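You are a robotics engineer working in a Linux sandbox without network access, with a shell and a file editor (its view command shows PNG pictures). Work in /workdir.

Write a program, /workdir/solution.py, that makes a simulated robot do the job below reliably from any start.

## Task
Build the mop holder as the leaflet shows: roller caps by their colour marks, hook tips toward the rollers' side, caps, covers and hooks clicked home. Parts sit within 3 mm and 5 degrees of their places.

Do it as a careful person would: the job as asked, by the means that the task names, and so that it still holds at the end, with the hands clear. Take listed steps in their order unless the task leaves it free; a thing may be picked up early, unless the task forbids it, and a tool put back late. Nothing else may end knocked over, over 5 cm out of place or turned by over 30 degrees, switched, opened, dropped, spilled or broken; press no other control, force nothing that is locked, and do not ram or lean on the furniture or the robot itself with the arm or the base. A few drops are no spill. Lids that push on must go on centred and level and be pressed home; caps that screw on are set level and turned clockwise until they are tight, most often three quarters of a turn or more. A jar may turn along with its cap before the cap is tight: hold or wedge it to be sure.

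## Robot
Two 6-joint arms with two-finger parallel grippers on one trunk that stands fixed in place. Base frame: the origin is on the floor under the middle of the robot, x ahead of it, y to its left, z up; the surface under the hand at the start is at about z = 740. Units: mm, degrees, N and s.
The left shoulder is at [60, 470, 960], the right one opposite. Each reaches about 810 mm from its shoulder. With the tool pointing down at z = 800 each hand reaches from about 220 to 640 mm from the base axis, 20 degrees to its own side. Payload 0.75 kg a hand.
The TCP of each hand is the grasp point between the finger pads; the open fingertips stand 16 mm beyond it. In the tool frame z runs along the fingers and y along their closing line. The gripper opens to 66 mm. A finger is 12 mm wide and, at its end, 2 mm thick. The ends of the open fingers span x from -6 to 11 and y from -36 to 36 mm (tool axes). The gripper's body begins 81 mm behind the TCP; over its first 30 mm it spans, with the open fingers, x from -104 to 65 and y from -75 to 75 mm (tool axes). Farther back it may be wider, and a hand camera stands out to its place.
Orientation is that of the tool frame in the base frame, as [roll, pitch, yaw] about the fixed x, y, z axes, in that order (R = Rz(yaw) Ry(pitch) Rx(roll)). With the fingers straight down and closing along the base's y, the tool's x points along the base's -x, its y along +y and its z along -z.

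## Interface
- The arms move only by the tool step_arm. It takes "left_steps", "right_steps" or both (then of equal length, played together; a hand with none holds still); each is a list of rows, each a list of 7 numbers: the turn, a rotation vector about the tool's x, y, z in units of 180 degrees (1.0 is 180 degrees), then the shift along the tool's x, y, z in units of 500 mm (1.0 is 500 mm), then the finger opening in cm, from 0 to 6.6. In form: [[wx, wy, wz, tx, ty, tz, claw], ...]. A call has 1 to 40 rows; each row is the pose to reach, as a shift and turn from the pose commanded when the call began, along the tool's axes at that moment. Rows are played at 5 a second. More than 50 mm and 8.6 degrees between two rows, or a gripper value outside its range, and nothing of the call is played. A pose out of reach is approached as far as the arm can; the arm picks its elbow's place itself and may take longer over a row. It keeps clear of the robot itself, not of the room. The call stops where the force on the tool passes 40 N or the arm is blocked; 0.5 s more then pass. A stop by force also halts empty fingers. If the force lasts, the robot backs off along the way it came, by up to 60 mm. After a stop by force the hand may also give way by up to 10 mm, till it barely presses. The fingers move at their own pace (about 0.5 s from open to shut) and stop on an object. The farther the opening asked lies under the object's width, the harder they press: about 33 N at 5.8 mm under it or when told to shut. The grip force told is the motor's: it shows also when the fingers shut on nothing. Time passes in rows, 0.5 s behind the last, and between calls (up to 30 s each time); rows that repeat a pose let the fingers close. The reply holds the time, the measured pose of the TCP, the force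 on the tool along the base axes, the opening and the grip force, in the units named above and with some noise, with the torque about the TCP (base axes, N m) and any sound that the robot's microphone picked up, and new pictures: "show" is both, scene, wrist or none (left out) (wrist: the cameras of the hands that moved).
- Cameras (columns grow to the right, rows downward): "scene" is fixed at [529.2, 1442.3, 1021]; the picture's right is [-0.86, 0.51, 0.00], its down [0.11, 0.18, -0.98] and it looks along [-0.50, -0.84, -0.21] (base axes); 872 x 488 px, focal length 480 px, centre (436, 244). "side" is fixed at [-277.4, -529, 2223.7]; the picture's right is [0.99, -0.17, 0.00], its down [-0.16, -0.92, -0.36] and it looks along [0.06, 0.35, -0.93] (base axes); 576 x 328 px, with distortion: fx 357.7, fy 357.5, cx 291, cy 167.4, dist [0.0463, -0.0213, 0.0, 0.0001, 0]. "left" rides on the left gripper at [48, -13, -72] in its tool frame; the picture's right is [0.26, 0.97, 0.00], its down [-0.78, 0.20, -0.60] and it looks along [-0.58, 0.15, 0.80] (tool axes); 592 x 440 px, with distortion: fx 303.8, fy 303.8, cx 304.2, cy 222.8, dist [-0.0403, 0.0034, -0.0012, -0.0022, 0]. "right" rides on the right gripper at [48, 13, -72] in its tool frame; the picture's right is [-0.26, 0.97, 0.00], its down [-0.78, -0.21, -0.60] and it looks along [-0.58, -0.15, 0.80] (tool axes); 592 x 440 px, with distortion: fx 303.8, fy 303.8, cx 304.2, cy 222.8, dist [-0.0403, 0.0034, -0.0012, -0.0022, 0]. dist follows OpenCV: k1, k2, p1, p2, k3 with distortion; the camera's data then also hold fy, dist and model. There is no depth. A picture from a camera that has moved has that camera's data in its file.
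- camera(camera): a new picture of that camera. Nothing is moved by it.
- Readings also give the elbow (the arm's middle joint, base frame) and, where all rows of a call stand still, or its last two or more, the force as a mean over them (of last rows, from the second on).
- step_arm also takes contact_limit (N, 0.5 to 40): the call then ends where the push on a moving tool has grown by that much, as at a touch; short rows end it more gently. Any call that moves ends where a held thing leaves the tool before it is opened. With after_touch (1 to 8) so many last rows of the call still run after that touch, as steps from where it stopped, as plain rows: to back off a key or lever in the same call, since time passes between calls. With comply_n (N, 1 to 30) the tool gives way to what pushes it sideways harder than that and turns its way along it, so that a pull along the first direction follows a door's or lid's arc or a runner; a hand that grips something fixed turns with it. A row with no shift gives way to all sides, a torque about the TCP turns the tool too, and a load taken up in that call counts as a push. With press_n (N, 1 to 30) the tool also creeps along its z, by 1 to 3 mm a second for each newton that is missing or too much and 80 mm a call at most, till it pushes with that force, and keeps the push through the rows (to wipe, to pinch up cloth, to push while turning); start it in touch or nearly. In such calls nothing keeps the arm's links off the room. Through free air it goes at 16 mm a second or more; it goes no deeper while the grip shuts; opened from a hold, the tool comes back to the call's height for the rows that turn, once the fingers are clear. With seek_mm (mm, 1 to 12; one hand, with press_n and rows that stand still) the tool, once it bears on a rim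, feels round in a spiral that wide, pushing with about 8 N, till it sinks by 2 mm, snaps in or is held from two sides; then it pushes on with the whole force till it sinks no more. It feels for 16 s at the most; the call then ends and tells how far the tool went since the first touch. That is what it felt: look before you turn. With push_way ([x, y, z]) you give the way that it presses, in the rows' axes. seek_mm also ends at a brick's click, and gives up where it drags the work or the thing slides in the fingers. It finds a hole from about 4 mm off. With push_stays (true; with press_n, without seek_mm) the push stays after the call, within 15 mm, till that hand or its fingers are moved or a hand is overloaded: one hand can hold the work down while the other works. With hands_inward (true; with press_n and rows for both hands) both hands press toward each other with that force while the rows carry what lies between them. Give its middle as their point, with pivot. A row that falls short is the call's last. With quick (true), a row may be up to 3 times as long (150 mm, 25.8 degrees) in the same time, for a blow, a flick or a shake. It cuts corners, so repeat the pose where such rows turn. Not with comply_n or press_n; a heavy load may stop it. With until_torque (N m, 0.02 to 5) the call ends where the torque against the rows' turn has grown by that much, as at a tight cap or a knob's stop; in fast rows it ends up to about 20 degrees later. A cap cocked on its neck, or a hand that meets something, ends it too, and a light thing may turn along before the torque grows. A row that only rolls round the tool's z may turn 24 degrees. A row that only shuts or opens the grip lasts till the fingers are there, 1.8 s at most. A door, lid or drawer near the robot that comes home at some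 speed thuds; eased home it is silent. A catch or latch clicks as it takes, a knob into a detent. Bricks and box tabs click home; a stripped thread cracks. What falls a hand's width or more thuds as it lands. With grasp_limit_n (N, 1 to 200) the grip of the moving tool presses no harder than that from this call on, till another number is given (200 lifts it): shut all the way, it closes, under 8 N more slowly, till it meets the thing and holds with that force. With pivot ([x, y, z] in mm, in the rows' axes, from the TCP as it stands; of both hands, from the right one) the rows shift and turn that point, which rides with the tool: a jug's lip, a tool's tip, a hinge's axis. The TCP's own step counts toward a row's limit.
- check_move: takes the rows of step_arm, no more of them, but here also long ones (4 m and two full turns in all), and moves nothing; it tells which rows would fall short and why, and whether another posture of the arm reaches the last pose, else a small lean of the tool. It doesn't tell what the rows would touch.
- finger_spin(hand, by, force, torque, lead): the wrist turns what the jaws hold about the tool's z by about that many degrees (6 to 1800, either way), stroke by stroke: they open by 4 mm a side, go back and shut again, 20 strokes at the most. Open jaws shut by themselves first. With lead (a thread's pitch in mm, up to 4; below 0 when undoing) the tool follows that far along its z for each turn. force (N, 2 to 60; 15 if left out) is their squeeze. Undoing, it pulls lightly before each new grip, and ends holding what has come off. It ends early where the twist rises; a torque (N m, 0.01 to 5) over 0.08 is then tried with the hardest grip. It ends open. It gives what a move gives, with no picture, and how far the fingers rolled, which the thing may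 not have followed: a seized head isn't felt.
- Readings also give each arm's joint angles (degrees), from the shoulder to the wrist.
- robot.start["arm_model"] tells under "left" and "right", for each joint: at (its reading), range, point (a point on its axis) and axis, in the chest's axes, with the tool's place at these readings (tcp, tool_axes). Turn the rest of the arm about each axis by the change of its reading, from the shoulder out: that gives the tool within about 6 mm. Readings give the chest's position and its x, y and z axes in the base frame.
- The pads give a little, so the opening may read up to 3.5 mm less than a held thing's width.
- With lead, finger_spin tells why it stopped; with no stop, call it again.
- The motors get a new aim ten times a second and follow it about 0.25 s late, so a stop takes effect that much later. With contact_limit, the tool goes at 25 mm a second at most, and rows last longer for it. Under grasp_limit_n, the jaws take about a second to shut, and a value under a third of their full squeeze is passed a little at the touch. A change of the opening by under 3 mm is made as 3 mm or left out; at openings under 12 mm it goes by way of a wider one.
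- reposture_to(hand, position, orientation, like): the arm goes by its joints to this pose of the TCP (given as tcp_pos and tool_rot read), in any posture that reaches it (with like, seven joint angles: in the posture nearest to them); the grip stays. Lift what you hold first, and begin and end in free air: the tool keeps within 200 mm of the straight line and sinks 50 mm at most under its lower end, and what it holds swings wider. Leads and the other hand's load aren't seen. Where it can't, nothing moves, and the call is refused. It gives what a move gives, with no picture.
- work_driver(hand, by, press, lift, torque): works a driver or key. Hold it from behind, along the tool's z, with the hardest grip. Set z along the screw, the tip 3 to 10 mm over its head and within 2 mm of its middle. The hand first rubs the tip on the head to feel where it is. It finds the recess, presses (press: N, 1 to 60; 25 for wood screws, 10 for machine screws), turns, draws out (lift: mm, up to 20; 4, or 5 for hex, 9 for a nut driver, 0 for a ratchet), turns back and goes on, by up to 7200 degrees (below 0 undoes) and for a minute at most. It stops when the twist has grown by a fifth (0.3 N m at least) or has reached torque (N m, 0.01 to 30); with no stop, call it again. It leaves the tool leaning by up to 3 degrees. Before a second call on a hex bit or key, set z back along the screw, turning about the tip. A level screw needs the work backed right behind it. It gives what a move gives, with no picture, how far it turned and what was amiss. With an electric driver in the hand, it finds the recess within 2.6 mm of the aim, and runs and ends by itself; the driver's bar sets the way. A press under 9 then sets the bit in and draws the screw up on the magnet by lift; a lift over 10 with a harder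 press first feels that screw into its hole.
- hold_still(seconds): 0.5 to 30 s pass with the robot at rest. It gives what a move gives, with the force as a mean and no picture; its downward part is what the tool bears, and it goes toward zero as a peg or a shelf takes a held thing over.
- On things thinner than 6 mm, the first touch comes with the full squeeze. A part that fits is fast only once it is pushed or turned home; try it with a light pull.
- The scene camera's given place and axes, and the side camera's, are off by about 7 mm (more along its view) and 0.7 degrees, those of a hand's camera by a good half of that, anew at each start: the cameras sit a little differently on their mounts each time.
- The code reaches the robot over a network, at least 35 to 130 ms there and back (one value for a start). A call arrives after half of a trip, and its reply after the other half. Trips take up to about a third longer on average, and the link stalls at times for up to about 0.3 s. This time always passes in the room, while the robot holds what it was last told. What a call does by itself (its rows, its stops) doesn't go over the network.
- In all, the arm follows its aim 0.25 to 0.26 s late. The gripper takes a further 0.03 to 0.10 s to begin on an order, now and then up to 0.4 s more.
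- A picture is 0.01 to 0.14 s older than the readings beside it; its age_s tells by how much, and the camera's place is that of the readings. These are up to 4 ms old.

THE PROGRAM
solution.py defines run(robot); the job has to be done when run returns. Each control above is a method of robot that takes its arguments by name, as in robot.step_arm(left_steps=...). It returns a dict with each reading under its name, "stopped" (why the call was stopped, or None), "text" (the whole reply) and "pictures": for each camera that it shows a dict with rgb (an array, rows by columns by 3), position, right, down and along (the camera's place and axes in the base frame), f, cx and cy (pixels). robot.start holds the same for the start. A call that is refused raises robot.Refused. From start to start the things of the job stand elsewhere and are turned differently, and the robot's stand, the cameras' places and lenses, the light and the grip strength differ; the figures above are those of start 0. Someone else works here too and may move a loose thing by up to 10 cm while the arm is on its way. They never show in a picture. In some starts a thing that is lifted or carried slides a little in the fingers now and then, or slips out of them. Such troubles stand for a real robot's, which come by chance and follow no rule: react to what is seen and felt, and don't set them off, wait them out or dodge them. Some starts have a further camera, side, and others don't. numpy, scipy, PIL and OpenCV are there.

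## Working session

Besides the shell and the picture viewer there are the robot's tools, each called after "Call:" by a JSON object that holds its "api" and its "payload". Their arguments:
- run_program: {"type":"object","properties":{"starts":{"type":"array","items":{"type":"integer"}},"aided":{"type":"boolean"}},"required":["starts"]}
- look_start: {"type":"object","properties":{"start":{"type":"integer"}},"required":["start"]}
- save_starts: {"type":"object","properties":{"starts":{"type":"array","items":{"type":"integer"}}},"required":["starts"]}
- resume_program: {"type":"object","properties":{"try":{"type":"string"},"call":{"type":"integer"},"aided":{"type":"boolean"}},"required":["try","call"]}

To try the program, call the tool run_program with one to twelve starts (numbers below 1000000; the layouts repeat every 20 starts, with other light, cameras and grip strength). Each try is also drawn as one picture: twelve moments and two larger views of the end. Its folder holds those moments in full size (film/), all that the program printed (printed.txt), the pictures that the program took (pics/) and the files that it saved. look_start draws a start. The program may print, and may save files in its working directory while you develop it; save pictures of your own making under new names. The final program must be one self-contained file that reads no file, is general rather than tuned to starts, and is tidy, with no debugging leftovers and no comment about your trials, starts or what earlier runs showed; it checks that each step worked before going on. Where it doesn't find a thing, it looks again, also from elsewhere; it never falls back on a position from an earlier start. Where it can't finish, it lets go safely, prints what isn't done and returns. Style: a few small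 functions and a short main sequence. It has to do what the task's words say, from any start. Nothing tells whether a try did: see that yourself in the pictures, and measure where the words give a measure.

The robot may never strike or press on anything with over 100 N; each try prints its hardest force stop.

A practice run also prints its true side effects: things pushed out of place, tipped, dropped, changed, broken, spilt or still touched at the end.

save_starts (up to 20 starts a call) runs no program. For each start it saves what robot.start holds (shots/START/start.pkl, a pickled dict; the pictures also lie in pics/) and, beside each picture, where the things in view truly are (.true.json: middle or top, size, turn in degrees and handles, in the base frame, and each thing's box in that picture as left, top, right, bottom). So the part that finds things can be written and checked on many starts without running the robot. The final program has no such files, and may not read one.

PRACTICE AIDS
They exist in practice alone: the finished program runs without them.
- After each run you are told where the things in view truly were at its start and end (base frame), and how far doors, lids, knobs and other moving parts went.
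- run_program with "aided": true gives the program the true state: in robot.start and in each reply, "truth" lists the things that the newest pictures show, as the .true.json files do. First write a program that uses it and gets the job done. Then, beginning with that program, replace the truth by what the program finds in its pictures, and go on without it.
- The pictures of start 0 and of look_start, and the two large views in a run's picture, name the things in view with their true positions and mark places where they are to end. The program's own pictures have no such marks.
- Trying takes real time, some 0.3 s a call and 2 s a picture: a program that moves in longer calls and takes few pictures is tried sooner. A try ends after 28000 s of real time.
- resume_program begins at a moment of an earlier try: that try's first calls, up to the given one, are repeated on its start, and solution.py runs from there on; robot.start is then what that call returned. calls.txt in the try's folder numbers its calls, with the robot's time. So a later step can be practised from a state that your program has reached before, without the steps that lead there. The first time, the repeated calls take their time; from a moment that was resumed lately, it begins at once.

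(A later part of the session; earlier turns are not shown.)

```bash
cd /workdir && cat core.py
```

```text
from functools import lru_cache
from itertools import combinations, cycle, product

import cv2
import numpy as np
from numpy.linalg import inv, norm
from scipy.spatial.transform import Rotation
import sys; sys.path.insert(0, '/workdir'); from dbg import *  #D

# ---------------------------------------------------------------- geometry

TABLE, TRAY_FLOOR, PLATE_TOP = 740.0, 744.0, 752.0


def frame(rot=np.eye(3), pos=(0, 0, 0)):
    m = np.eye(4)
    m[:3, :3], m[:3, 3] = rot, pos
    return m


def shift(x, y, z):
    return frame(pos=(x, y, z))


def turn(axis, degrees):
    c, s = np.cos(np.radians(degrees)), np.sin(np.radians(degrees))
    i, j = (axis + 1) % 3, (axis + 2) % 3
    m = np.eye(4)
    m[i, i], m[i, j], m[j, i], m[j, j] = c, -s, s, c
    return m


def flat(x, y, z, yaw=0.0):
    return shift(x, y, z) @ turn(2, yaw)


def yaw_of(m):
    return np.degrees(np.arctan2(m[1, 0], m[0, 0]))


def wrap(degrees):
    return (degrees + 180) % 360 - 180


def twist(x):
    """The frame for a shift (mm) and a rotation vector (degrees)."""
    return frame(cv2.Rodrigues(np.radians(x[3:]))[0], x[:3])


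def untwist(m):
    return np.r_[m[:3, 3], Rotation.from_matrix(m[:3, :3]).as_rotvec(degrees=True)]


def apply(m, points):
    return np.asarray(points, float) @ m[:3, :3].T + m[:3, 3]


def spread(*sigmas):
    return np.diag(np.square(sigmas, dtype=float))


def axes_cov(pose, *sigmas):
    """Errors given along and about the outer axes, as a covariance in the pose's own."""
    axes = np.kron(np.eye(2), pose[:3, :3])
    return axes.T @ spread(*sigmas) @ axes


# ---------------------------------------------------------------- shapes
# A shape is a list of convex solids, each a look and its corner points.

BRIGHT, DARK = (.33, .34, .33), (-.33, -.34, -.33)
LOOKS = dict(white=[BRIGHT] * 2, black=[DARK] * 2, chrome=[BRIGHT, DARK], slate=[(-1.1, -.1, .85), (-.2, -.2, -.2)],
             red=[(1, -.5, -.5)] * 2, green=[(-1, 1, -.15)] * 2, blue=[(-.8, -.2, 1)] * 2, lime=[(.4, .6, -1)] * 2)
TOPS = dict(dome=LOOKS['white'], lid=LOOKS['slate'])  # these also show against the solid that they top


def lathe(u, v, *rings):
    a = np.linspace(0, 2 * np.pi, 28, endpoint=False)
    return np.vstack([np.c_[u + r * np.cos(a), v + r * np.sin(a), np.full(len(a), z)] for r, z in rings])


def block(u, v, *layers):
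    return np.array([(u + i * a / 2, v + j * b / 2, z) for a, b, z in layers for i in (-1, 1) for j in (-1, 1)])


def moved(m, shape):
    return [(look, apply(m, points)) for look, points in shape]


AXLES = [(u, 12) for u in (-140, -90, -25, 25, 90, 140)]
STUDS = [(u, -28) for u in (-172.5, -57.5, 57.5, 172.5)]
BOSSES = [(-205, 12), (205, 12)]
CRADLE = (57.5, 24)
MARKS = dict(red=(-115, -28), blue=(0, -28), green=(115, -28))
PLATE = ([(colour, block(*at, (36, 8, .1))) for colour, at in MARKS.items()]
         + [('white', block(0, 41.15, (390, 2, .1)))]
         + [('white', lathe(*at, (5.05, 0), (5.05, 23.9), (4.6, 24.4))) for at in AXLES]
         + [('white', lathe(*at, (3.55, 24.4), (3.55, 32.3), (2.85, 33))) for at in AXLES]
         + [('white', block(*at, (9.7, 9.7, 0), (9.7, 9.7, 9.5), (8.7, 8.7, 10))) for at in STUDS]
         + [('white', lathe(*at, (6, 0), (6, 7), (5.5, 7.5))) for at in BOSSES]
         + [('black', block(CRADLE[0] + u, CRADLE[1] + v, (a, b, 0), (a, b, 4))) for s in (-1, 1)
            for u, v, a, b in ((17.6 * s, 0, 2, 17.2), (14 * s, 7.6, 9, 2), (14 * s, -7.6, 9, 2))])


def stem():
    """The hook's bent stem, as short tubes between rings."""
    bends = [shift(0, 4.2, 30.5) @ turn(0, -angle) @ shift(0, -7.1, 0) for angle in (0, 36, 71.5)]
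    rings = [apply(m, lathe(0, 0, (3.05, 0))) for m in [shift(0, -2.9, 14), *bends, bends[-1] @ shift(0, 0, 10.8)]]
    return [('slate', np.vstack(pair)) for pair in zip(rings, rings[1:])]


SHAPES = dict(
    roller=[('slate', lathe(0, 0, (13.87, 0), (13.87, 23.7)))],
    level=[('lime', block(0, 0, (31.6, 11.7, 0), (31.6, 11.7, 14.3)))],
    hook=[('slate', block(0, 0, (20, 20, 0), (20.9, 20.9, .8), (20.9, 20.9, 14.3), (20, 20, 15.1)))] + stem(),
    cover=[('chrome', lathe(0, 0, (14.05, 10.9), (9.8, 13.8), (4.2, 16)))],
    **{colour: [(colour, lathe(0, 0, (10.4, 0), (10.85, 1), (10.85, 13.2), (9.6, 15.2)))] for colour in MARKS})
HULLS = dict(SHAPES, stray=[(None, lathe(0, 0, (12, 0), (12, 28)))],
             hook=SHAPES['hook'][:1] + [('lid', block(0, 0, (20.9, 20.9, 14.3), (20, 20, 15.1)))] + stem(),
             cover=[('white', lathe(0, 0, (14, 0), (14, 10.9))), ('dome', SHAPES['cover'][0][1])])
WIDTHS = dict(roller=27.8, level=11.8, hook=21, cover=28, red=21.7, blue=21.7, green=21.7)
MIDDLES = dict(roller=12.5, level=9, hook=8, cover=7, red=8, blue=8, green=8)

PAD_X, TIP_Z = 3.7, 17.0
TIP = np.array([PAD_X, 0, TIP_Z])
FINGER = np.array([(8.7, .1, 17.1), (-1.3, .1, 17.1), (8.7, 1.9, 17.1), (-1.3, 1.9, 17.1),
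                   (20, 4.4, -30), (-17.5, 4.4, -30), (18.3, 21.7, -30), (-17.5, 21.7, -30)])
KNUCKLE = np.array([(x, y, z) for x, z in ((19, -30), (33, -42), (36, -55), (-20, -30), (-20, -50))
                    for y in (3, 22)])


def fingers(opening, solid=FINGER):
    return [('black', (solid + [0, opening / 2, 0]) * [1, side, 1]) for side in (-1, 1)]


class Part:
    def __init__(self, kind, pose):
        self.kind, self.pose, self.sure = kind, pose, True
        self.fit, self.fill = Fit(pose), 0  #D

    def middle(self):
        return apply(self.pose, (0, 0, 8))

    def points(self):
        return apply(self.pose, np.vstack([points for _, points in HULLS[self.kind]]))


class Dropped(Exception):
    """A part has left the fingers."""


class Stuck(Exception):
    """The job can't go on."""


# ---------------------------------------------------------------- pictures

def colours(tint):
    """Masks for the colours, from the logarithms of red and of blue over green."""
    red, blue = tint[..., 0], tint[..., 1]
    return dict(red=(red > .45) & (blue > -red / 2), green=(red < -.3) & (blue < -.1), blue=blue - red > .55,
                lime=(blue < -.55) & (abs(red + .08) < .12), khaki=(abs(blue + .26) < .15) & (abs(red - .09) < .1))


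class View:
    """One picture of a hand's camera."""

    def __init__(self, picture):
        self.rgb = picture['rgb']
        self.smooth = cv2.GaussianBlur(self.rgb.astype(np.float32), (0, 0), .7)
        self.tint = np.log((self.smooth[..., ::2] + 8) / (self.smooth[..., 1:2] + 8))
        self.f, self.centre = picture['f'], np.array([picture['cx'], picture['cy']])
        self.dist = np.array(picture.get('dist', np.zeros(5)))
        self.size = np.array(self.rgb.shape[1::-1])
        self.hidden = np.zeros(self.rgb.shape[:2], bool)

    def camera(self):
        return self.arm.pose(self.q) @ self.arm.mount

    def ground(self, uv, z):
        """The points at height z that these pixels show."""
        camera = self.camera()
        rays = self.ray(uv) @ camera[:3, :3].T
        return camera[:3, 3] + rays * (z - camera[2, 3]) / np.minimum(rays[..., 2:], -.05)

    def patches(self, mask, z):
        """The patches of a mask as rectangles on a level plane: middle, length, width and heading."""
        for contour in cv2.findContours(mask.astype(np.uint8), cv2.RETR_EXTERNAL, cv2.CHAIN_APPROX_SIMPLE)[0]:
            if cv2.contourArea(contour) > 20:
                middle, (a, b), angle = cv2.minAreaRect(self.ground(contour[:, 0], z)[:, :2].astype(np.float32))
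                yield np.array(middle), max(a, b), min(a, b), angle + 90 * (a < b)

    def pixels(self, n):
        x, y = n[..., 0], n[..., 1]
        k1, k2, p1, p2 = self.dist[:4]
        r = x * x + y * y
        k = 1 + k1 * r + k2 * r * r
        return np.stack([x * k + 2 * p1 * x * y + p2 * (r + 2 * x * x),
                         y * k + p1 * (r + 2 * y * y) + 2 * p2 * x * y], -1) * self.f + self.centre

    def project(self, points):
        return self.pixels(np.clip(points[..., :2] / np.maximum(points[..., 2:], 1), -2.5, 2.5))

    def ray(self, uv):
        n = aim = (np.asarray(uv, float) - self.centre) / self.f
        for _ in range(5):
            n = n + aim - (self.pixels(n) - self.centre) / self.f
        return np.concatenate([n, np.ones_like(n[..., :1])], -1)

    def cover(self, pose, shape, margin=0):
        """The pixels that a shape takes up, given its pose in the camera's frame."""
        mask = np.zeros(self.hidden.shape, np.uint8)
        for _, points in shape:
            rim = self.rim(pose, points, 8)
            if rim is not None and len(rim[0]) > 2:
                polygon = [np.round(rim[1]).astype(np.int32)]
                cv2.fillPoly(mask, polygon, 1)
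                if margin:
                    cv2.polylines(mask, polygon, True, 1, 2 * margin)
        return mask > 0

    def rim(self, pose, points, step):
        """Samples of a convex solid's outline: its points, their pixels and outward normals."""
        seen = apply(pose, points)
        if seen[:, 2].min() < 3:
            return None
        n = seen[:, :2] / seen[:, 2:]
        if (n.min(0) > (1.15, .85)).any() or (n.max(0) < (-1.15, -.85)).any():
            return None
        a = cv2.convexHull(n.astype(np.float32), returnPoints=False)[:, 0]
        b = np.roll(a, -1)
        edge = n[b] - n[a]
        length = norm(edge, axis=1) + 1e-9
        ends = np.r_[0, np.cumsum(length)]
        s = np.arange(step / 2, ends[-1] * self.f, step) / self.f
        k = np.searchsorted(ends, s) - 1
        t = ((s - ends[k]) / length[k])[:, None]
        a, b = a[k], b[k]
        w = t / seen[b, 2:] / (t / seen[b, 2:] + (1 - t) / seen[a, 2:])
        return (points[a] * (1 - w) + points[b] * w, self.pixels(np.clip(n[a] + edge[k] * t, -1.3, 1.3)),
                edge[k, ::-1] * [1, -1] / length[k, None])

    def outline(self, pose, shape, hidden, step=4):
        """The outline samples of a shape that can be seen, with the colour weights of their edges."""
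        rims = [(look, rim) for look, points in shape
                if (rim := self.rim(pose, points, step)) is not None and len(rim[0]) > 2]
        out = [(np.zeros((0, 3)), np.zeros((0, 2)), np.zeros((0, 2)), np.zeros((0, 2, 3)))]
        owners = np.zeros(hidden.shape, np.uint8)
        polygons = [[np.round(rim[1]).astype(np.int32)] for _, rim in rims]
        first, last = owners, owners.copy()
        for k in range(len(rims)):
            cv2.fillPoly(last, polygons[k], k + 1)
            cv2.fillPoly(first, polygons[-1 - k], len(rims) - k)
        for k, (look, (points, uv, normal)) in enumerate(rims):
            if look is None:
                continue
            ok = (uv > 3).all(1) & (uv < self.size - 4).all(1)
            for reach in (0, 2):
                x, y = np.clip(np.round(uv + reach * normal).astype(int), 0, self.size - 1).T
                ok &= ~hidden[y, x] & (last[y, x] <= k + 1) & (np.isin(first[y, x], (0, k + 1)) | (look in TOPS))
            out.append((points[ok], uv[ok], normal[ok], np.tile({**LOOKS, **TOPS}[look], (ok.sum(), 1, 1))))
        return [np.concatenate(column) for column in zip(*out)]

    def edges(self, uv, normal, weights, reach):
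        """For each sample, how far outward the best edge lies and how strong it is."""
        s = np.arange(-reach - 1, reach + 1.01, .5)
        at = (uv[:, None] + normal[:, None] * s[None, :, None]).astype(np.float32)
        line = cv2.remap(self.smooth, at[..., 0], at[..., 1], cv2.INTER_LINEAR, borderMode=cv2.BORDER_REPLICATE)
        fall, s = np.einsum('ijk,ilk->ijl', line[:, :-2] - line[:, 2:], weights).max(2), s[1:-1]
        k = np.argmax((fall * np.exp(-.5 * (s / reach) ** 2))[:, 1:-1], 1) + 1
        a, b, c = (fall[np.arange(len(k)), k + i] for i in (-1, 0, 1))
        return s[k] + .5 * np.clip(.5 * (a - c) / np.minimum(a - 2 * b + c, -1e-3), -1, 1), b

    def fit(self, pose, shape, cov, reaches=(12, 8, 5, 3, 2), hidden=None, step=4):
        """Draws a shape's outline onto the picture's edges, from a pose known as well as cov says."""
        hidden = self.hidden if hidden is None else hidden
        fit, prior = Fit(pose), inv(cov)
        for reach in reaches:
            points, uv, normal, weights = self.outline(fit.pose, shape, hidden, step)
            if len(uv) < 8:
                return Fit(pose)
            gap, strength = self.edges(uv, normal, weights, reach)
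            seen = apply(fit.pose, points)
            slope = np.c_[normal, -(normal * seen[:, :2]).sum(1) / seen[:, 2]] * self.f / seen[:, 2:]
            slope = slope @ fit.pose[:3, :3]
            jac = np.c_[slope, np.radians(np.cross(points, slope))]
            so_far, x = untwist(inv(pose) @ fit.pose), np.zeros(6)
            for width in reach * np.array([1, .7, .5, .35, .3, .3]):
                trust = np.clip(strength / 5, 0, 1) ** 2 / (1 + ((gap - jac @ x) / width) ** 2) ** 2
                fit.info = jac.T @ (jac * trust[:, None])
                x = np.linalg.solve(fit.info + prior, jac.T @ (trust * gap) - prior @ so_far)
            fit.pose = fit.pose @ twist(x)
            good = (strength > 2.5) & (abs(gap - jac @ x) < np.hypot(1.1, .55 * self.f / seen[:, 2]))
            fit.hits, fit.share = good.sum(), good.mean()
            fit.dbg = (uv, normal, gap - jac @ x, strength, good)  #D
        return fit


class Fit:
    """A fitted pose, the information on it, and the number and share of outline samples that met an edge."""

    def __init__(self, pose):
        self.pose, self.info, self.hits, self.share = pose, np.zeros((6, 6)), 0, 0.0

    def merit(self):
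        return self.hits * self.share


# ---------------------------------------------------------------- kinematics

SHOULDERS = dict(left=np.array([60, 470, 960.]), right=np.array([60, -470, 960.]))
JOINT_AXES = (2, 1, 1, 2, 1, 2)
LINKS = [shift(0, 0, 0), shift(59.5, 0, 300), shift(0, 0, 200), shift(0, 0, 100), shift(0, 0, 199.8), shift(0, 0, 0)]
STIFFNESS = np.array([3.6, 3.6, 3.6, 2.3, 2.3, 1])
SLACK = np.array([.12, .15, .3, .2, .2, .15])
LOWEST, HIGHEST = np.array([-120, -60, 30, -120, 15, -170]), np.array([120, 67, 165, 120, 120, 170])


def forward(side, q):
    m = shift(*SHOULDERS[side])
    for axis, angle, link in zip(JOINT_AXES, q, LINKS):
        m = m @ turn(axis, angle) @ link
    return m


def inverse(side, m):
    wrist = m[:3, 3] - 199.8 * m[:3, 2] - SHOULDERS[side]
    upper, crank = np.hypot(59.5, 300), np.arctan2(59.5, 300)
    bend = np.arccos(np.clip((wrist @ wrist - upper ** 2 - 300 ** 2) / (600 * upper), -1, 1))
    lift = np.arctan2(norm(wrist[:2]), wrist[2]) - np.arctan2(300 * np.sin(bend), upper + 300 * np.cos(bend))
    q = np.degrees([np.arctan2(wrist[1], wrist[0]), lift - crank, bend + crank])
    w = (turn(2, q[0]) @ turn(1, q[1] + q[2]))[:3, :3].T @ m[:3, :3]
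    return np.r_[q, np.degrees([np.arctan2(w[1, 2], w[0, 2]), np.arccos(np.clip(w[2, 2], -1, 1)),
                                np.arctan2(w[2, 1], -w[2, 0])])]


def hand_at(point, yaw, lean=0.0):
    """The hand's pose with the middle of its fingertips at a point; it leans toward the heading yaw."""
< truncated lines 339-362 >
...n (steps.reshape(6, 2, 3) @ m[:3, :3].T).reshape(6, 6).T


def dead_band(q):
    """How far each joint rests beyond its command after a rising and after a falling move."""
    reach = 306 * np.sin(np.radians(q[1] + 11.2)) + 300 * np.sin(np.radians(q[1] + q[2]))
    return (np.array([-.15, reach / 1150, -.15, -.15, -.15, -.2]),
            np.array([.15, .63 + reach / 240, .55, .15, .25, .2]))


def between(a, b, step=20):
    """Poses along the straight way from a to b, without a."""
    way = untwist(inv(a) @ b)
    n = int(max(norm(way[:3]) / step, norm(way[3:]) / 7)) + 1
    return [a @ twist(way * k / n) for k in range(1, n + 1)]


class Arm:
    """One arm, moved in true coordinates: its joint errors, camera mount and friction are allowed for."""

    ERRORS = [1, 1, 1, 2, 2, 2] + [.2, .2, .2, .5, .5, .3] + [.7, .7, .7, .3, .3, .3] + [2]

    def __init__(self, robot, side):
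        self.robot, self.side, self.claw, self.clicks = robot, side, 66.0, 0
        self.sign = np.sign(SHOULDERS[side][1])
        self.errors = np.zeros(len(self.ERRORS))
        self.note(robot.start)
        self.command, self.bias, self.sense, self.load = self.read.copy(), np.zeros(6), np.zeros(6), None
        picture = robot.start['pictures'][side]
        given = frame(np.c_[picture['right'], picture['down'], picture['along']], picture['position'])
        self.mount = twist(untwist(inv(self.read) @ given))
        self.cast = np.median(View(picture).tint, (0, 1))
        self.resync()

    def note(self, reply):
        self.reply, self.width = reply, reply[self.side + '_gripper_width']
        self.clicks += 'snap' in str(reply.get('heard'))
        if reply.get('heard'): say('   heard', reply['heard'])  #D
        rot = Rotation.from_euler('xyz', reply[self.side + '_tool_rot'], degrees=True)
        self.read = frame(rot.as_matrix(), reply[self.side + '_tcp_pos'])
        self.q = inverse(self.side, self.read)

    def joint_errors(self, q, errors):
        return errors[:6] + errors[6:12] * np.sin(np.radians(q - [0, 35, 80, 0, 60, 0]))

    def pose(self, q=None, errors=None):
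        """Where the hand truly is at these joint readings."""
        q, errors = self.q if q is None else q, self.errors if errors is None else errors
        return shift(0, 0, errors[18]) @ forward(self.side, q + self.joint_errors(q, errors)) @ twist(errors[12:18])

    def joints(self, pose):
        """The joint readings at which the hand truly has this pose."""
        true = inverse(self.side, shift(0, 0, -self.errors[18]) @ pose @ inv(twist(self.errors[12:18])))
        return true - self.joint_errors(true - self.errors[:6], self.errors)

    def play(self, commands, claw=None, **options):
        """Sends commanded poses as rows, forty to a call."""
        self.claw = self.claw if claw is None else float(np.clip(claw, 0, 66))
        poses = []
        for command in commands:
            poses += between((poses or [self.command])[-1], command, 46)
        for k in range(0, len(poses), 40):
            steps = [untwist(inv(self.command) @ pose) for pose in poses[k:k + 40]]
            rows = [[*(s[3:] / 180), *(s[:3] / 500), self.claw / 10] for s in steps]
            self.note(self.robot.step_arm(**{self.side + '_steps': rows}, **options))
            self.command = poses[k:k + 40][-1]
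            if stopped := self.reply['stopped']:
                say('STOPPED', self.side, self.reply['stopped'], tip(self.pose()))  #D
                self.resync()
            if self.load and self.width < WIDTHS[self.load.kind] - 5:
                self.load = None
                raise Dropped
            if stopped:
                return False
        return True

    def resync(self):
        """Gives the arm an absolute command, so that the steps that follow start from a known one."""
        self.command, self.sense = forward(self.side, self.q - np.mean(dead_band(self.q), 0) - self.bias), np.zeros(6)
        angles = Rotation.from_matrix(self.command[:3, :3]).as_euler('xyz', degrees=True)
        self.note(self.robot.reposture_to(hand=self.side, position=self.command[:3, 3].tolist(),
                                          orientation=angles.tolist(), like=self.reply[self.side + '_joint angles']))

    def room(self, pose):
        """By how many degrees the joints stay within their useful range at this pose."""
        q = self.joints(pose)
        return min((q - LOWEST).min(), (HIGHEST - q).min())

    def follow(self, path, claw=None, **options):
        """Leads the joints along a path of readings, each commanded to the edge of its dead band."""
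        commands, last, sense = [], self.q, np.zeros(6)
        lag = self.q - inverse(self.side, self.command) - self.bias
        for q in path:
            rising, falling = dead_band(q)
            moves = abs(q - last) > .015
            sense = np.where(moves, np.sign(q - last), sense)
            lag = np.where(sense > 0, rising, np.where(sense < 0, falling, lag))
            commands.append(forward(self.side, q - lag - self.bias))
            last = np.where(moves, q, last)
        before, self.sense = self.q, np.where(sense, sense, self.sense)
        if not self.play(commands, claw, **options):
            return False
        went = (sense != 0) & (abs(self.q - before) > .15)
        self.bias = np.clip(self.bias + went * .5 * np.clip(self.q - path[-1], -1, 1), -2, 2)
        return True

    def glide(self, goal, step=20, claw=None):
        """Moves the hand along a straight line."""
        return self.go(between(self.pose(), goal, step), claw)

    def arc(self, a, b):
        """Poses from a to b for long ways: the fingertips go straight, and the hand turns as the joints do."""
        qa, qb = self.joints(a), self.joints(b)
        n = int(max(norm(tip(b) - tip(a)) / 35, norm((qb - qa)[3:] - [0, 0, (qb - qa)[0]]) / 6.5, 1)) + 1
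        poses = [self.pose(qa + (qb - qa) * k / n) for k in range(n + 1)]
        return [shift(*tip(a) + (tip(b) - tip(a)) * k / n - tip(pose)) @ pose for k, pose in enumerate(poses)]

    def go(self, poses, claw=None):
        return self.follow([self.joints(pose) for pose in poses], claw)

    def settle(self, goal, side=.4, height=1.5, angle=.8, point=TIP, tries=8):
        """Corrects the hand till the given point of it and its attitude are within these limits."""
        def miss(q):
            pose = self.pose(q)
            rot = Rotation.from_matrix(goal[:3, :3] @ pose[:3, :3].T).as_rotvec(degrees=True)
            return np.r_[apply(goal, point) - apply(pose, point), rot] / [side, side, height, angle, angle, angle]
        for n in range(tries):
            e = miss(self.q)
            if max(norm(e[:2]), abs(e[2]), norm(e[3:])) < 1:
                self.n = n  #D
                return True
            jac = np.array([(e - miss(self.q + .01 * unit)) / .01 for unit in np.eye(6)]).T
            step = np.linalg.solve(jac.T @ jac + np.diag([3, 3, 1, .1, .1, .1]) * min(1, 4 / norm(e) ** 2), jac.T @ e)
            self.follow([self.q + step / max(1, abs(step).max() / 3)])
        self.n = tries  #D
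        return False

    def inch(self, point, step):
        """Moves a point of the hand a short step by shoulder and wrist alone, the other joints resting in their slack."""
        at = apply(self.pose(), point)
        jac = np.array([apply(self.pose(self.q + .01 * unit), point) - at for unit in np.eye(6)]).T / .01
        turns = np.zeros(6)
        turns[[1, 3, 4]] = np.linalg.solve(jac[:, [1, 3, 4]], step)
        if turns[1] < .05:
            turns[[1, 3, 4]] = 0, *np.linalg.solve(jac[:2, 3:5], step[:2])
        sense, command = np.sign(turns) * (abs(turns) > .05), inverse(self.side, self.command)
        if sense[1]:
            command[1] = max(command[1], (self.q - dead_band(self.q)[0] - self.bias)[1] - .3)
        turns, self.sense = turns * abs(sense) + (sense - self.sense) * SLACK, sense
        self.play([forward(self.side, command + turns)])

    def wiggle(self, degrees):
        """Leads the fingertips once round a small circle with the wrist."""
        middle = inverse(self.side, self.command)
        angles = np.linspace(0, 2.5 * np.pi, 16)
        turns = [(0, 0, 0, np.cos(a) / np.sin(np.radians(middle[4])), np.sin(a), 0) for a in angles] + [np.zeros(6)] * 2
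        self.play([forward(self.side, middle + degrees * np.array(t)) for t in turns])

    def push(self, goal, force, rows=4):
        """Commands a pose and, beyond it, the give of each joint under a downward force at the fingertips."""
        q = self.joints(goal)
        arm = goal[:3, :3] @ TIP
        jac = jacobian(self.side, q)
        torque = -force * (np.degrees(jac[2]) + np.cross(jac[3:].T, arm)[:, 2]) / 1000
        rising, falling = dead_band(q)
        lag = (rising + falling) / 2 + (rising - falling) / 2 * np.clip(torque * 3, -1, 1)
        start, end = inverse(self.side, self.command), q - lag - self.bias + torque / STIFFNESS
        return self.play([forward(self.side, start + (end - start) * min(k / rows, 1)) for k in range(1, rows + 2)])

    def grip(self, opening):
        self.play([self.command] * 2, opening)
        return self.width

    def look(self):
        return self.view(self.robot.camera(camera=self.side)['pictures'][self.side])

    def view(self, picture):
        view = View(picture)
        view.q, view.arm, view.opening = self.q, self, self.width
        view.hidden = view.cover(inv(self.mount), fingers(self.width) + fingers(self.width, KNUCKLE), 4)
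        if self.load:
            self.see_load(view)
            view.hidden |= view.cover(inv(self.mount) @ self.load.pose, HULLS[self.load.kind], 4)
        return view

    def see_load(self, view):
        """Finds how the held part sits in the fingers: near where it was, slid down, or a hook another way round."""
        held, shape = self.load.pose, HULLS[self.load.kind]
        axes = np.kron(np.eye(2), held[:3, :3])  #D
        down = -self.pose()[2, :3] * (1, 0, 1)
        guesses = [shift(*down * mm) @ held for mm in (0, 2.5, 5, 7.5)]
        guesses += [held @ turn(2, angle) for angle in (90, 180, 270) if self.load.kind == 'hook']
        fits = [view.fit(inv(self.mount) @ guess, shape, axes_cov(guess, 1.2, .4, .6, .3, .4, .3), (6, 4, 3, 2), step=3)
                for guess in guesses]
        fit = max(fits, key=lambda fit: fit.share + .15 * (fit is fits[0]))
        say('   in hand', fit.hits, *['%.2f' % f.share for f in fits], axes @ untwist(inv(held) @ self.mount @ fit.pose), 'SLID' if fit is not fits[0] else ''); note(view, fit, held=held, kind=self.load.kind)  #D
        if fit.share > .6:
            self.load.pose = self.mount @ fit.pose

    def sight(self, point, distance, yaw, lean):
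        """A pose from which the camera sees a point, leaning as little beyond lean as the reach allows."""
        for lean in range(lean, 60, 5):
            hand = hand_at((0, 0, 0), yaw, lean)
            hand = shift(*(point - apply(hand @ self.mount, (0, -.22 * distance, distance)))) @ hand
            if self.room(hand) > 4:
                return hand

    def heading(self, point):
        x, y = point[:2] - SHOULDERS[self.side][:2]
        return np.degrees(np.arctan2(y, x))

    def find_mount(self, view):
        """Finds the camera's place on the hand from the outline of the open fingertips."""
        hand = inv(self.mount)
        far = np.ones(view.hidden.shape, np.uint8)
        for tip in view.project(apply(hand, [(PAD_X, y * view.opening / 2, TIP_Z) for y in (-1, 1)])):
            cv2.circle(far, tuple(tip.astype(int)), 120, 0, -1)
        fit = view.fit(hand, fingers(view.opening), spread(5, 5, 5, .15, .15, .15),
                       (36, 36, 28, 20, 14, 9, 6, 4, 3, 2), far > 0, 3)
        say(self.side, 'mount', '%.2f' % fit.share, inv(fit.pose)[:3, 3])  #D
        if fit.share > .75:
            self.mount = inv(fit.pose)
        return fit.share > .75


class Tracker:
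    """What is known of the plate's place and, from every sight of it, of both arms' errors."""

    def __init__(self, robot):
        self.arms = [Arm(robot, side) for side in SHOULDERS]
        self.state = np.zeros(2 * len(Arm.ERRORS) + 3)
        self.cov = spread(*Arm.ERRORS, *Arm.ERRORS, 50, 50, 10)
        self.placed = []

    def plate(self, state=None):
        x, y, yaw = (self.state if state is None else state)[-3:]
        return flat(x, y, PLATE_TOP, yaw)

    def errors_of(self, arm, state):
        return np.split(state[:-3], 2)[self.arms.index(arm)]

    def doubt_plate(self, mm):
        self.cov[-3:, -3:] += spread(mm, mm, mm / 4)

    def fit_plate(self, view, state, cov, reaches):
        def expected(s):
            return inv(view.arm.pose(view.q, self.errors_of(view.arm, s)) @ view.arm.mount) @ self.plate(s)
        pose = expected(state)
        jac = np.array([untwist(inv(pose) @ expected(state + .01 * unit)) / .01 for unit in np.eye(len(state))]).T
        doubt = jac @ cov @ jac.T + spread(.3, .3, .3, .08, .08, .08)
        fit = view.fit(pose, PLATE + self.placed, doubt, reaches)
        gain = cov @ jac.T @ inv(doubt)
        fit.state = state + gain @ untwist(inv(pose) @ fit.pose)
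        fit.cov = cov - gain @ (doubt - inv(inv(doubt) + fit.info / 2)) @ gain.T
        return fit

    def see_plate(self, view):
        """Fits the plate where it is thought to be, or else nearby or where its colour marks suggest."""
        fit = self.fit_plate(view, self.state, self.cov, (8, 5, 3, 2, 2))
        if fit.share < .85:
            cov = self.cov + spread(*np.zeros(len(self.state) - 3), 12, 12, 3)
            other = max((self.fit_plate(view, np.r_[self.state[:-3], place], cov, (24, 16, 10, 6, 4, 3, 2))
                         for place in [self.state[-3:], *plate_guesses(view)]), key=Fit.merit)
            fit = other if other.merit() > 1.2 * fit.merit() else fit
        say('   plate', fit.hits, '%.2f' % fit.share, fit.state[-3:], fit.state[-3:] - self.state[-3:]); note(view, plate=(self.plate(), list(self.placed)))  #D
        note(view, fit)  #D
        if fit.share < .6 or fit.hits < 60:
            return None
        self.state, self.cov = fit.state, (fit.cov + fit.cov.T) / 2
        for arm in self.arms:
            arm.errors = self.errors_of(arm, self.state)
        return view.camera() @ fit.pose


def plate_guesses(view):
    """Places of the plate (x, y, yaw) that agree with two of its colour marks."""
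    masks = colours(view.tint - view.arm.cast)
    marks = [(np.array(MARKS[colour]), middle) for colour in MARKS
             for middle, length, width, _ in view.patches(masks[colour] & ~view.hidden, PLATE_TOP)
             if 24 < length < 48 and 3 < width < 14]
    for (a, p), (b, q) in combinations(marks, 2):
        if .8 * norm(b - a) < norm(q - p) < 1.2 * norm(b - a):
            yaw = np.degrees(np.arctan2(*(q - p)[::-1]))
            yield [*((p + q) / 2 - turn(2, yaw)[:2, :2] @ (a + b) / 2), yaw]
```

```bash
cd /workdir && sed -n 336,365p core.py; cat find.py; cat dbg.py; cat sm.sh lg.sh; cat build.py
```

```text
def hand_at(point, yaw, lean=0.0):
    """The hand's pose with the middle of its fingertips at a point; it leans toward the heading yaw."""
    return flat(*point, yaw) @ turn(1, 180 - lean) @ shift(*-TIP)


def heading_of(hand):
    return wrap(yaw_of(hand @ turn(2, 90)) - 90)


def lean_of(hand):
    return np.degrees(np.arctan2(-hand[2, 0], -hand[2, 2]))


def tip(hand):
    return apply(hand, TIP)


def above(pose, mm):
    return shift(0, 0, mm) @ pose


def jacobian(side, q):
    """The TCP's shift (mm) and turn (degrees) for a degree of each joint."""
    m = forward(side, q)
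    steps = np.array([untwist(inv(m) @ forward(side, q + .01 * unit)) / .01 for unit in np.eye(6)])
    return (steps.reshape(6, 2, 3) @ m[:3, :3].T).reshape(6, 6).T


def dead_band(q):
from core import *  #X

# ---------------------------------------------------------------- finding loose parts

CORNER, CELLS = np.array([160, -740]), (620, 1440)
GRID = np.stack(np.meshgrid(*map(np.arange, CELLS), indexing='ij'), -1) + CORNER
SIGHT = 754.0


def paint(image, points, value, corner=CORNER):
    """Fills the convex hull of table points in a map of one pixel a millimetre."""
    hull = cv2.convexHull(np.round((points[:, :2] - corner)[:, ::-1] * 8).astype(np.int32))
    return cv2.fillConvexPoly(image, hull, value, shift=3)


def upright(pose):
    return pose[2, 2] > .9


def square(size):
    return np.ones((size, size), np.uint8)


def disc(size):
    return cv2.getStructuringElement(cv2.MORPH_ELLIPSE, (size, size))


class Plan:
    """A picture laid flat on the table, one pixel a millimetre, with a mask for each look."""

    def __init__(self, view):
        self.view, self.camera = view, view.camera()
        self.tried = []  #D
        uv = view.project(apply(inv(self.camera), np.dstack([GRID, np.full(CELLS, SIGHT)])[::4, ::4] + [1.5, 1.5, 0]))
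        uv = cv2.resize(uv.astype(np.float32), CELLS[::-1])
        self.seen = cv2.remap(np.uint8(~view.hidden), uv, None, cv2.INTER_NEAREST) > 0
        self.seen &= norm(GRID - self.camera[:2, 3], axis=2) < 1.5 * (self.camera[2, 3] - SIGHT)
        rgb = cv2.remap(view.smooth, uv, None, cv2.INTER_LINEAR) + 8
        tint = np.log(rgb[..., ::2] / rgb[..., 1:2]) - view.arm.cast
        self.masks, cool, grey = colours(tint), cv2.blur(tint[..., 1] - tint[..., 0], (3, 3)), rgb.mean(2) * self.seen
        light = cv2.morphologyEx(cv2.morphologyEx(rgb.mean(2), cv2.MORPH_OPEN, square(13)) * self.seen, cv2.MORPH_CLOSE, square(41))
        halfway = np.clip(cv2.morphologyEx(cool, cv2.MORPH_OPEN, square(41)) / 2 + .09, -.08, .2)
        shade = grey / (light + 1)
        self.masks['slate'] = (cool - halfway > (shade - .6) / 2.5) & (shade < .8) & (cool < .45) & (tint[..., 0] > -.2)
        grey = cv2.morphologyEx(grey, cv2.MORPH_CLOSE, disc(9)) + 300 * ~self.seen
        self.masks['chrome'] = (grey > 1.15 * cv2.morphologyEx(grey, cv2.MORPH_OPEN, disc(33))) & (abs(cool) < .14)

    def shadow(self, points):
        """Where points show in the plan."""
        eye = self.camera[:3, 3]
        return eye + (points - eye) * (SIGHT - eye[2]) / np.minimum(points[:, 2:] - eye[2], -1)

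    def draw(self, image, pose, shape, value, corner=CORNER):
        for _, points in shape:
            paint(image, self.shadow(apply(pose, points)), value, corner)
        return image

    def shows(self, part):
        """Whether a part is in view with a margin all round."""
        area = cv2.dilate(self.draw(np.zeros(CELLS, np.uint8), part.pose, HULLS[part.kind], 1), disc(7)) > 0
        return area.any() and self.seen[area].mean() > .97

    def match(self, mask, cell, kind, floor):
        """The resting poses of a kind that best cover the mask near a cell."""
        patch = cv2.getRectSubPix(mask, (141, 141), tuple(map(float, cell[::-1])))
        middle = GRID[cell]
        for rest in RESTS[kind]:
            scored = []
            for yaw in YAWS.get(kind, [0]):
                pose = flat(*middle, floor, yaw) @ rest
                pose = shift(*middle - self.shadow(apply(pose, [(0, 0, 8)]))[0, :2], 0) @ pose
                template = self.draw(np.zeros((121, 121), np.float32), pose, SHAPES[kind], 1, middle - 60)
                _, score, _, at = cv2.minMaxLoc(cv2.matchTemplate(patch, template, cv2.TM_CCORR))
                scored.append((score, shift(at[1] - 10, at[0] - 10, 0) @ pose))
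            yield from (pose for _, pose in sorted(scored, key=lambda pair: -pair[0])[:5 if upright(rest) else 2])

    def trace(self, mask, kind, pose):
        """Fits a part's outline from a rough pose, and scores how well it covers the mask."""
        cov = axes_cov(pose, 2, 2, 1, .3, .3, 8 * (kind in YAWS) + .1)
        fit = self.view.fit(inv(self.camera) @ pose, SHAPES[kind], cov, (4, 3, 2, 2), step=2)
        part = Part(kind, self.camera @ fit.pose)
        inside = mask[self.draw(np.zeros(CELLS, np.uint8), part.pose, SHAPES[kind], 1) > 0]
        part.fit, part.fill, part.score = fit, inside.mean(), inside.sum() * (.5 + fit.share)
        return part

    def convinces(self, part, look, floor):
        """Whether a part meets its edges, fills its outline and stands out from what is round it."""
        area = self.draw(np.zeros(CELLS, np.uint8), part.pose, SHAPES[part.kind], 1)
        ring = cv2.dilate(area, disc(17)) > cv2.dilate(area, disc(7))
        spill = (self.masks[look] * self.seen + .5 * ~self.seen)[ring].mean()
        return part.fit.share > (.75 if floor == PLATE_TOP else .5) and part.fit.share + part.fill - spill > 1.27

    def parts(self, floor):
        """The parts that rest where the floor's height is known."""
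        found, strays = [], []
        for look in dict.fromkeys(shape[0][0] for shape in SHAPES.values()):
            mask = self.seen * (np.clip(3 * cv2.blur(np.float32(self.masks[look]), (5, 5)), 0, 1) * 2 - 1)
            left = np.float32(self.masks[look] & self.seen)
            for _ in range(30):
                fill = cv2.blur(cv2.blur(left, (11, 11)), (7, 7)) * (floor > 0)
                cell = np.unravel_index(fill.argmax(), CELLS)
                if fill[cell] < .7:
                    break
                cv2.circle(left, tuple(map(int, cell[::-1])), 12, 0, -1)
                part = max((self.trace(mask, kind, pose) for kind in SHAPES if SHAPES[kind][0][0] == look
                            for pose in self.match(mask, cell, kind, floor[cell])), key=lambda part: part.score)
                self.tried.append(part)  #D
                if self.convinces(part, look, floor[cell]):
                    found.append(part)
                    self.draw(left, part.pose, SHAPES[part.kind], 0)
                    self.draw(mask, part.pose, SHAPES[part.kind], -1)
                elif look != 'chrome' and fill[cell] > .85:
                    strays.append(Part('stray', shift(*GRID[cell], floor[cell])))
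        return found + [stray for stray in strays if all(norm(stray.middle() - part.middle()) > 18 for part in found)]


RESTS = {kind: [np.eye(4)] for kind in SHAPES}
RESTS['hook'] += [shift(0, 0, 10.45) @ turn(1, 90) @ turn(2, angle) for angle in (0, 90, 180, 270)]
YAWS = dict(hook=range(0, 360, 15), level=range(0, 180, 15))


def find_tray(plan):
    """The pose of the khaki tray in a plan."""
    mask = cv2.morphologyEx(np.uint8(plan.masks['khaki'] & plan.seen), cv2.MORPH_OPEN, disc(5))
    for contour in cv2.findContours(mask, cv2.RETR_EXTERNAL, cv2.CHAIN_APPROX_SIMPLE)[0]:
        middle, size, angle = cv2.minAreaRect(np.float32(contour[:, 0, ::-1] + CORNER))
        if abs(max(size) - 300) < 25 and abs(min(size) - 168) < 20:
            return flat(*middle, TABLE, (angle + 90 * (size[0] < size[1]) + 90) % 180 - 90)
import pickle, time, numpy as np, cv2
from vis import *
np.set_printoptions(precision=1,suppress=True,linewidth=190)
class D: robot=None; shots=[]; ims={}; lines=[]; views=[]
class Rec:
    """wraps the robot and counts calls"""
    def __init__(s,robot): s.r=robot; s.start=robot.start; s.Refused=robot.Refused; s.n=0; s.log=[]; s.pics=0; D.robot=s
    def __getattr__(s,n):
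        def f(**kw):
            r=getattr(s.r,n)(**kw); s.n+=1; s.pics+=n=='camera'; s.last=r
            if 'truth' in r and r['truth']: s.truth=r['truth']
            s.log.append((n,kw,{k:v for k,v in r.items() if k not in('pictures','truth')})); return r
        return f
def say(*a):
    a=['%.1f'%x if isinstance(x,(float,np.floating)) else x for x in a]
    line='%4d '%(D.robot.n if D.robot else 0)+' '.join(map(str,a))
    if D.robot:
        with open('log.txt','a') as f: f.write(line+'\n')
def drawfit(v,fit,s=2,box=None,o=None):
    if o is None: o=cv2.resize(v.rgb,None,fx=s,fy=s,interpolation=cv2.INTER_CUBIC)
    if hasattr(fit,'dbg'):
        for p,g in zip(fit.dbg[0],fit.dbg[4]): cv2.circle(o,tuple(np.round((p+.5)*s-.5).astype(int)),0 if s==1 else 1,(255,255,0) if g else (255,0,255),-1)
    if box: o=o[box[1]*s:box[3]*s,box[0]*s:box[2]*s]
    return o
def pack(v):
    return dict(rgb=v.rgb,f=v.f,cx=v.centre[0],cy=v.centre[1],dist=v.dist,q=v.q,side=v.arm.side,opening=v.opening,mount=v.arm.mount.copy(),cam=v.camera(),cast=v.arm.cast,errors=v.arm.errors.copy())
def note(v,*fits,**extra):
    """remember a view with the fits drawn on it"""
    if not D.robot: return
    if not hasattr(v,'key'):
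        v.key=D.robot.n; p=pack(v); p['rgb']=cv2.imencode('.png',v.rgb)[1]; p['fits']=[]; v.pk=p; D.shots.append((v.key,p))
    v.pk['fits']+=[(f.dbg[0].astype(np.float32),f.dbg[4]) for f in fits if hasattr(f,'dbg')]; v.pk.update(extra); v.pk['cam']=v.camera()
def dump():
    pickle.dump((D.robot.log,D.shots,None),open('log.pkl','wb'))
#!/bin/bash
# summary of a batch
for d in runs/$1_start*; do
echo "$(basename $d) res $(grep -c RESULT $d/log.txt) calls $(wc -l < $d/calls.txt) $(grep -o "BLOCKED\|PRESS HOME\|DROPPED\|STOPPED\|not there\|no move\|wiggle\|MISSED\|RAISED\|TWISTED" $d/log.txt | sort | uniq -c | awk '{n=$1;$1="";printf "%s=%s ",$0,n}') $(grep -h "Not done\|Error" $d/printed.txt | tr '\n' ';')"
done
#!/bin/bash
# condensed log: lg.sh RUN [from] [to]
awk -v a=${2:-0} -v b=${3:-99999} '$1>=a && $1<=b' runs/$1/log.txt | cut -c1-${W:-200}
import sys,re
final=len(sys.argv)>1
out=[]
for f in ('core.py','find.py','job.py'):
    L=[l for l in open(f).read().split('\n') if not l.endswith('#X') and not (final and l.endswith('#D'))]
    out.append('\n'.join(L).strip('\n'))
open('solution.py','w').write('\n\n\n'.join(out)+'\n')
compile(open('solution.py').read(),'solution.py','exec')
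```

```bash
cd /workdir && ./sm.sh 029; mkdir -p bak; for f in core find job; do cp $f.py bak/${f}_029.py; done; ls runs | tail -30
```

```text
029_start114 res 19 calls 1063  BLOCKED=3  MISSED=1  PRESS HOME=1  no move=10  not there=4  wiggle=17  
029_start115 res 19 calls 999  not there=1  wiggle=3  
029_start116 res 6 calls 2606  BLOCKED=81  DROPPED=1  STOPPED=1  no move=1  not there=1  wiggle=325  Not done: no roller could be mounted;
029_start117 res 19 calls 1080  MISSED=1  PRESS HOME=1  no move=24  wiggle=2  
029_start118 res 19 calls 1012  MISSED=3  RAISED=4  no move=1  not there=5  wiggle=3  
029_start119 res 19 calls 1082  PRESS HOME=3  wiggle=6  
029_start120 res 19 calls 1009  MISSED=1  no move=1  not there=4  wiggle=4  
029_start121 res 19 calls 871  not there=1  wiggle=5  
029_start122 res 19 calls 951  not there=2  wiggle=4  
029_start123 res 19 calls 1019  PRESS HOME=5  wiggle=2  
029_start127 res 19 calls 1400  BLOCKED=4  PRESS HOME=2  RAISED=1  STOPPED=3  no move=21  not there=16  wiggle=22  
029_start131 res 19 calls 932  wiggle=4  
019_start3
019_start7
020_start3
021_start3
022_start3
023_start3
024_start2
025_start2
026_start2
027_start104
027_start105
027_start106
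027_start108
027_start109
027_start110
027_start112
027_start113
028_start106
029_start114
029_start115
029_start116
029_start117
029_start118
029_start119
029_start120
029_start121
029_start122
029_start123
029_start127
029_start131
```

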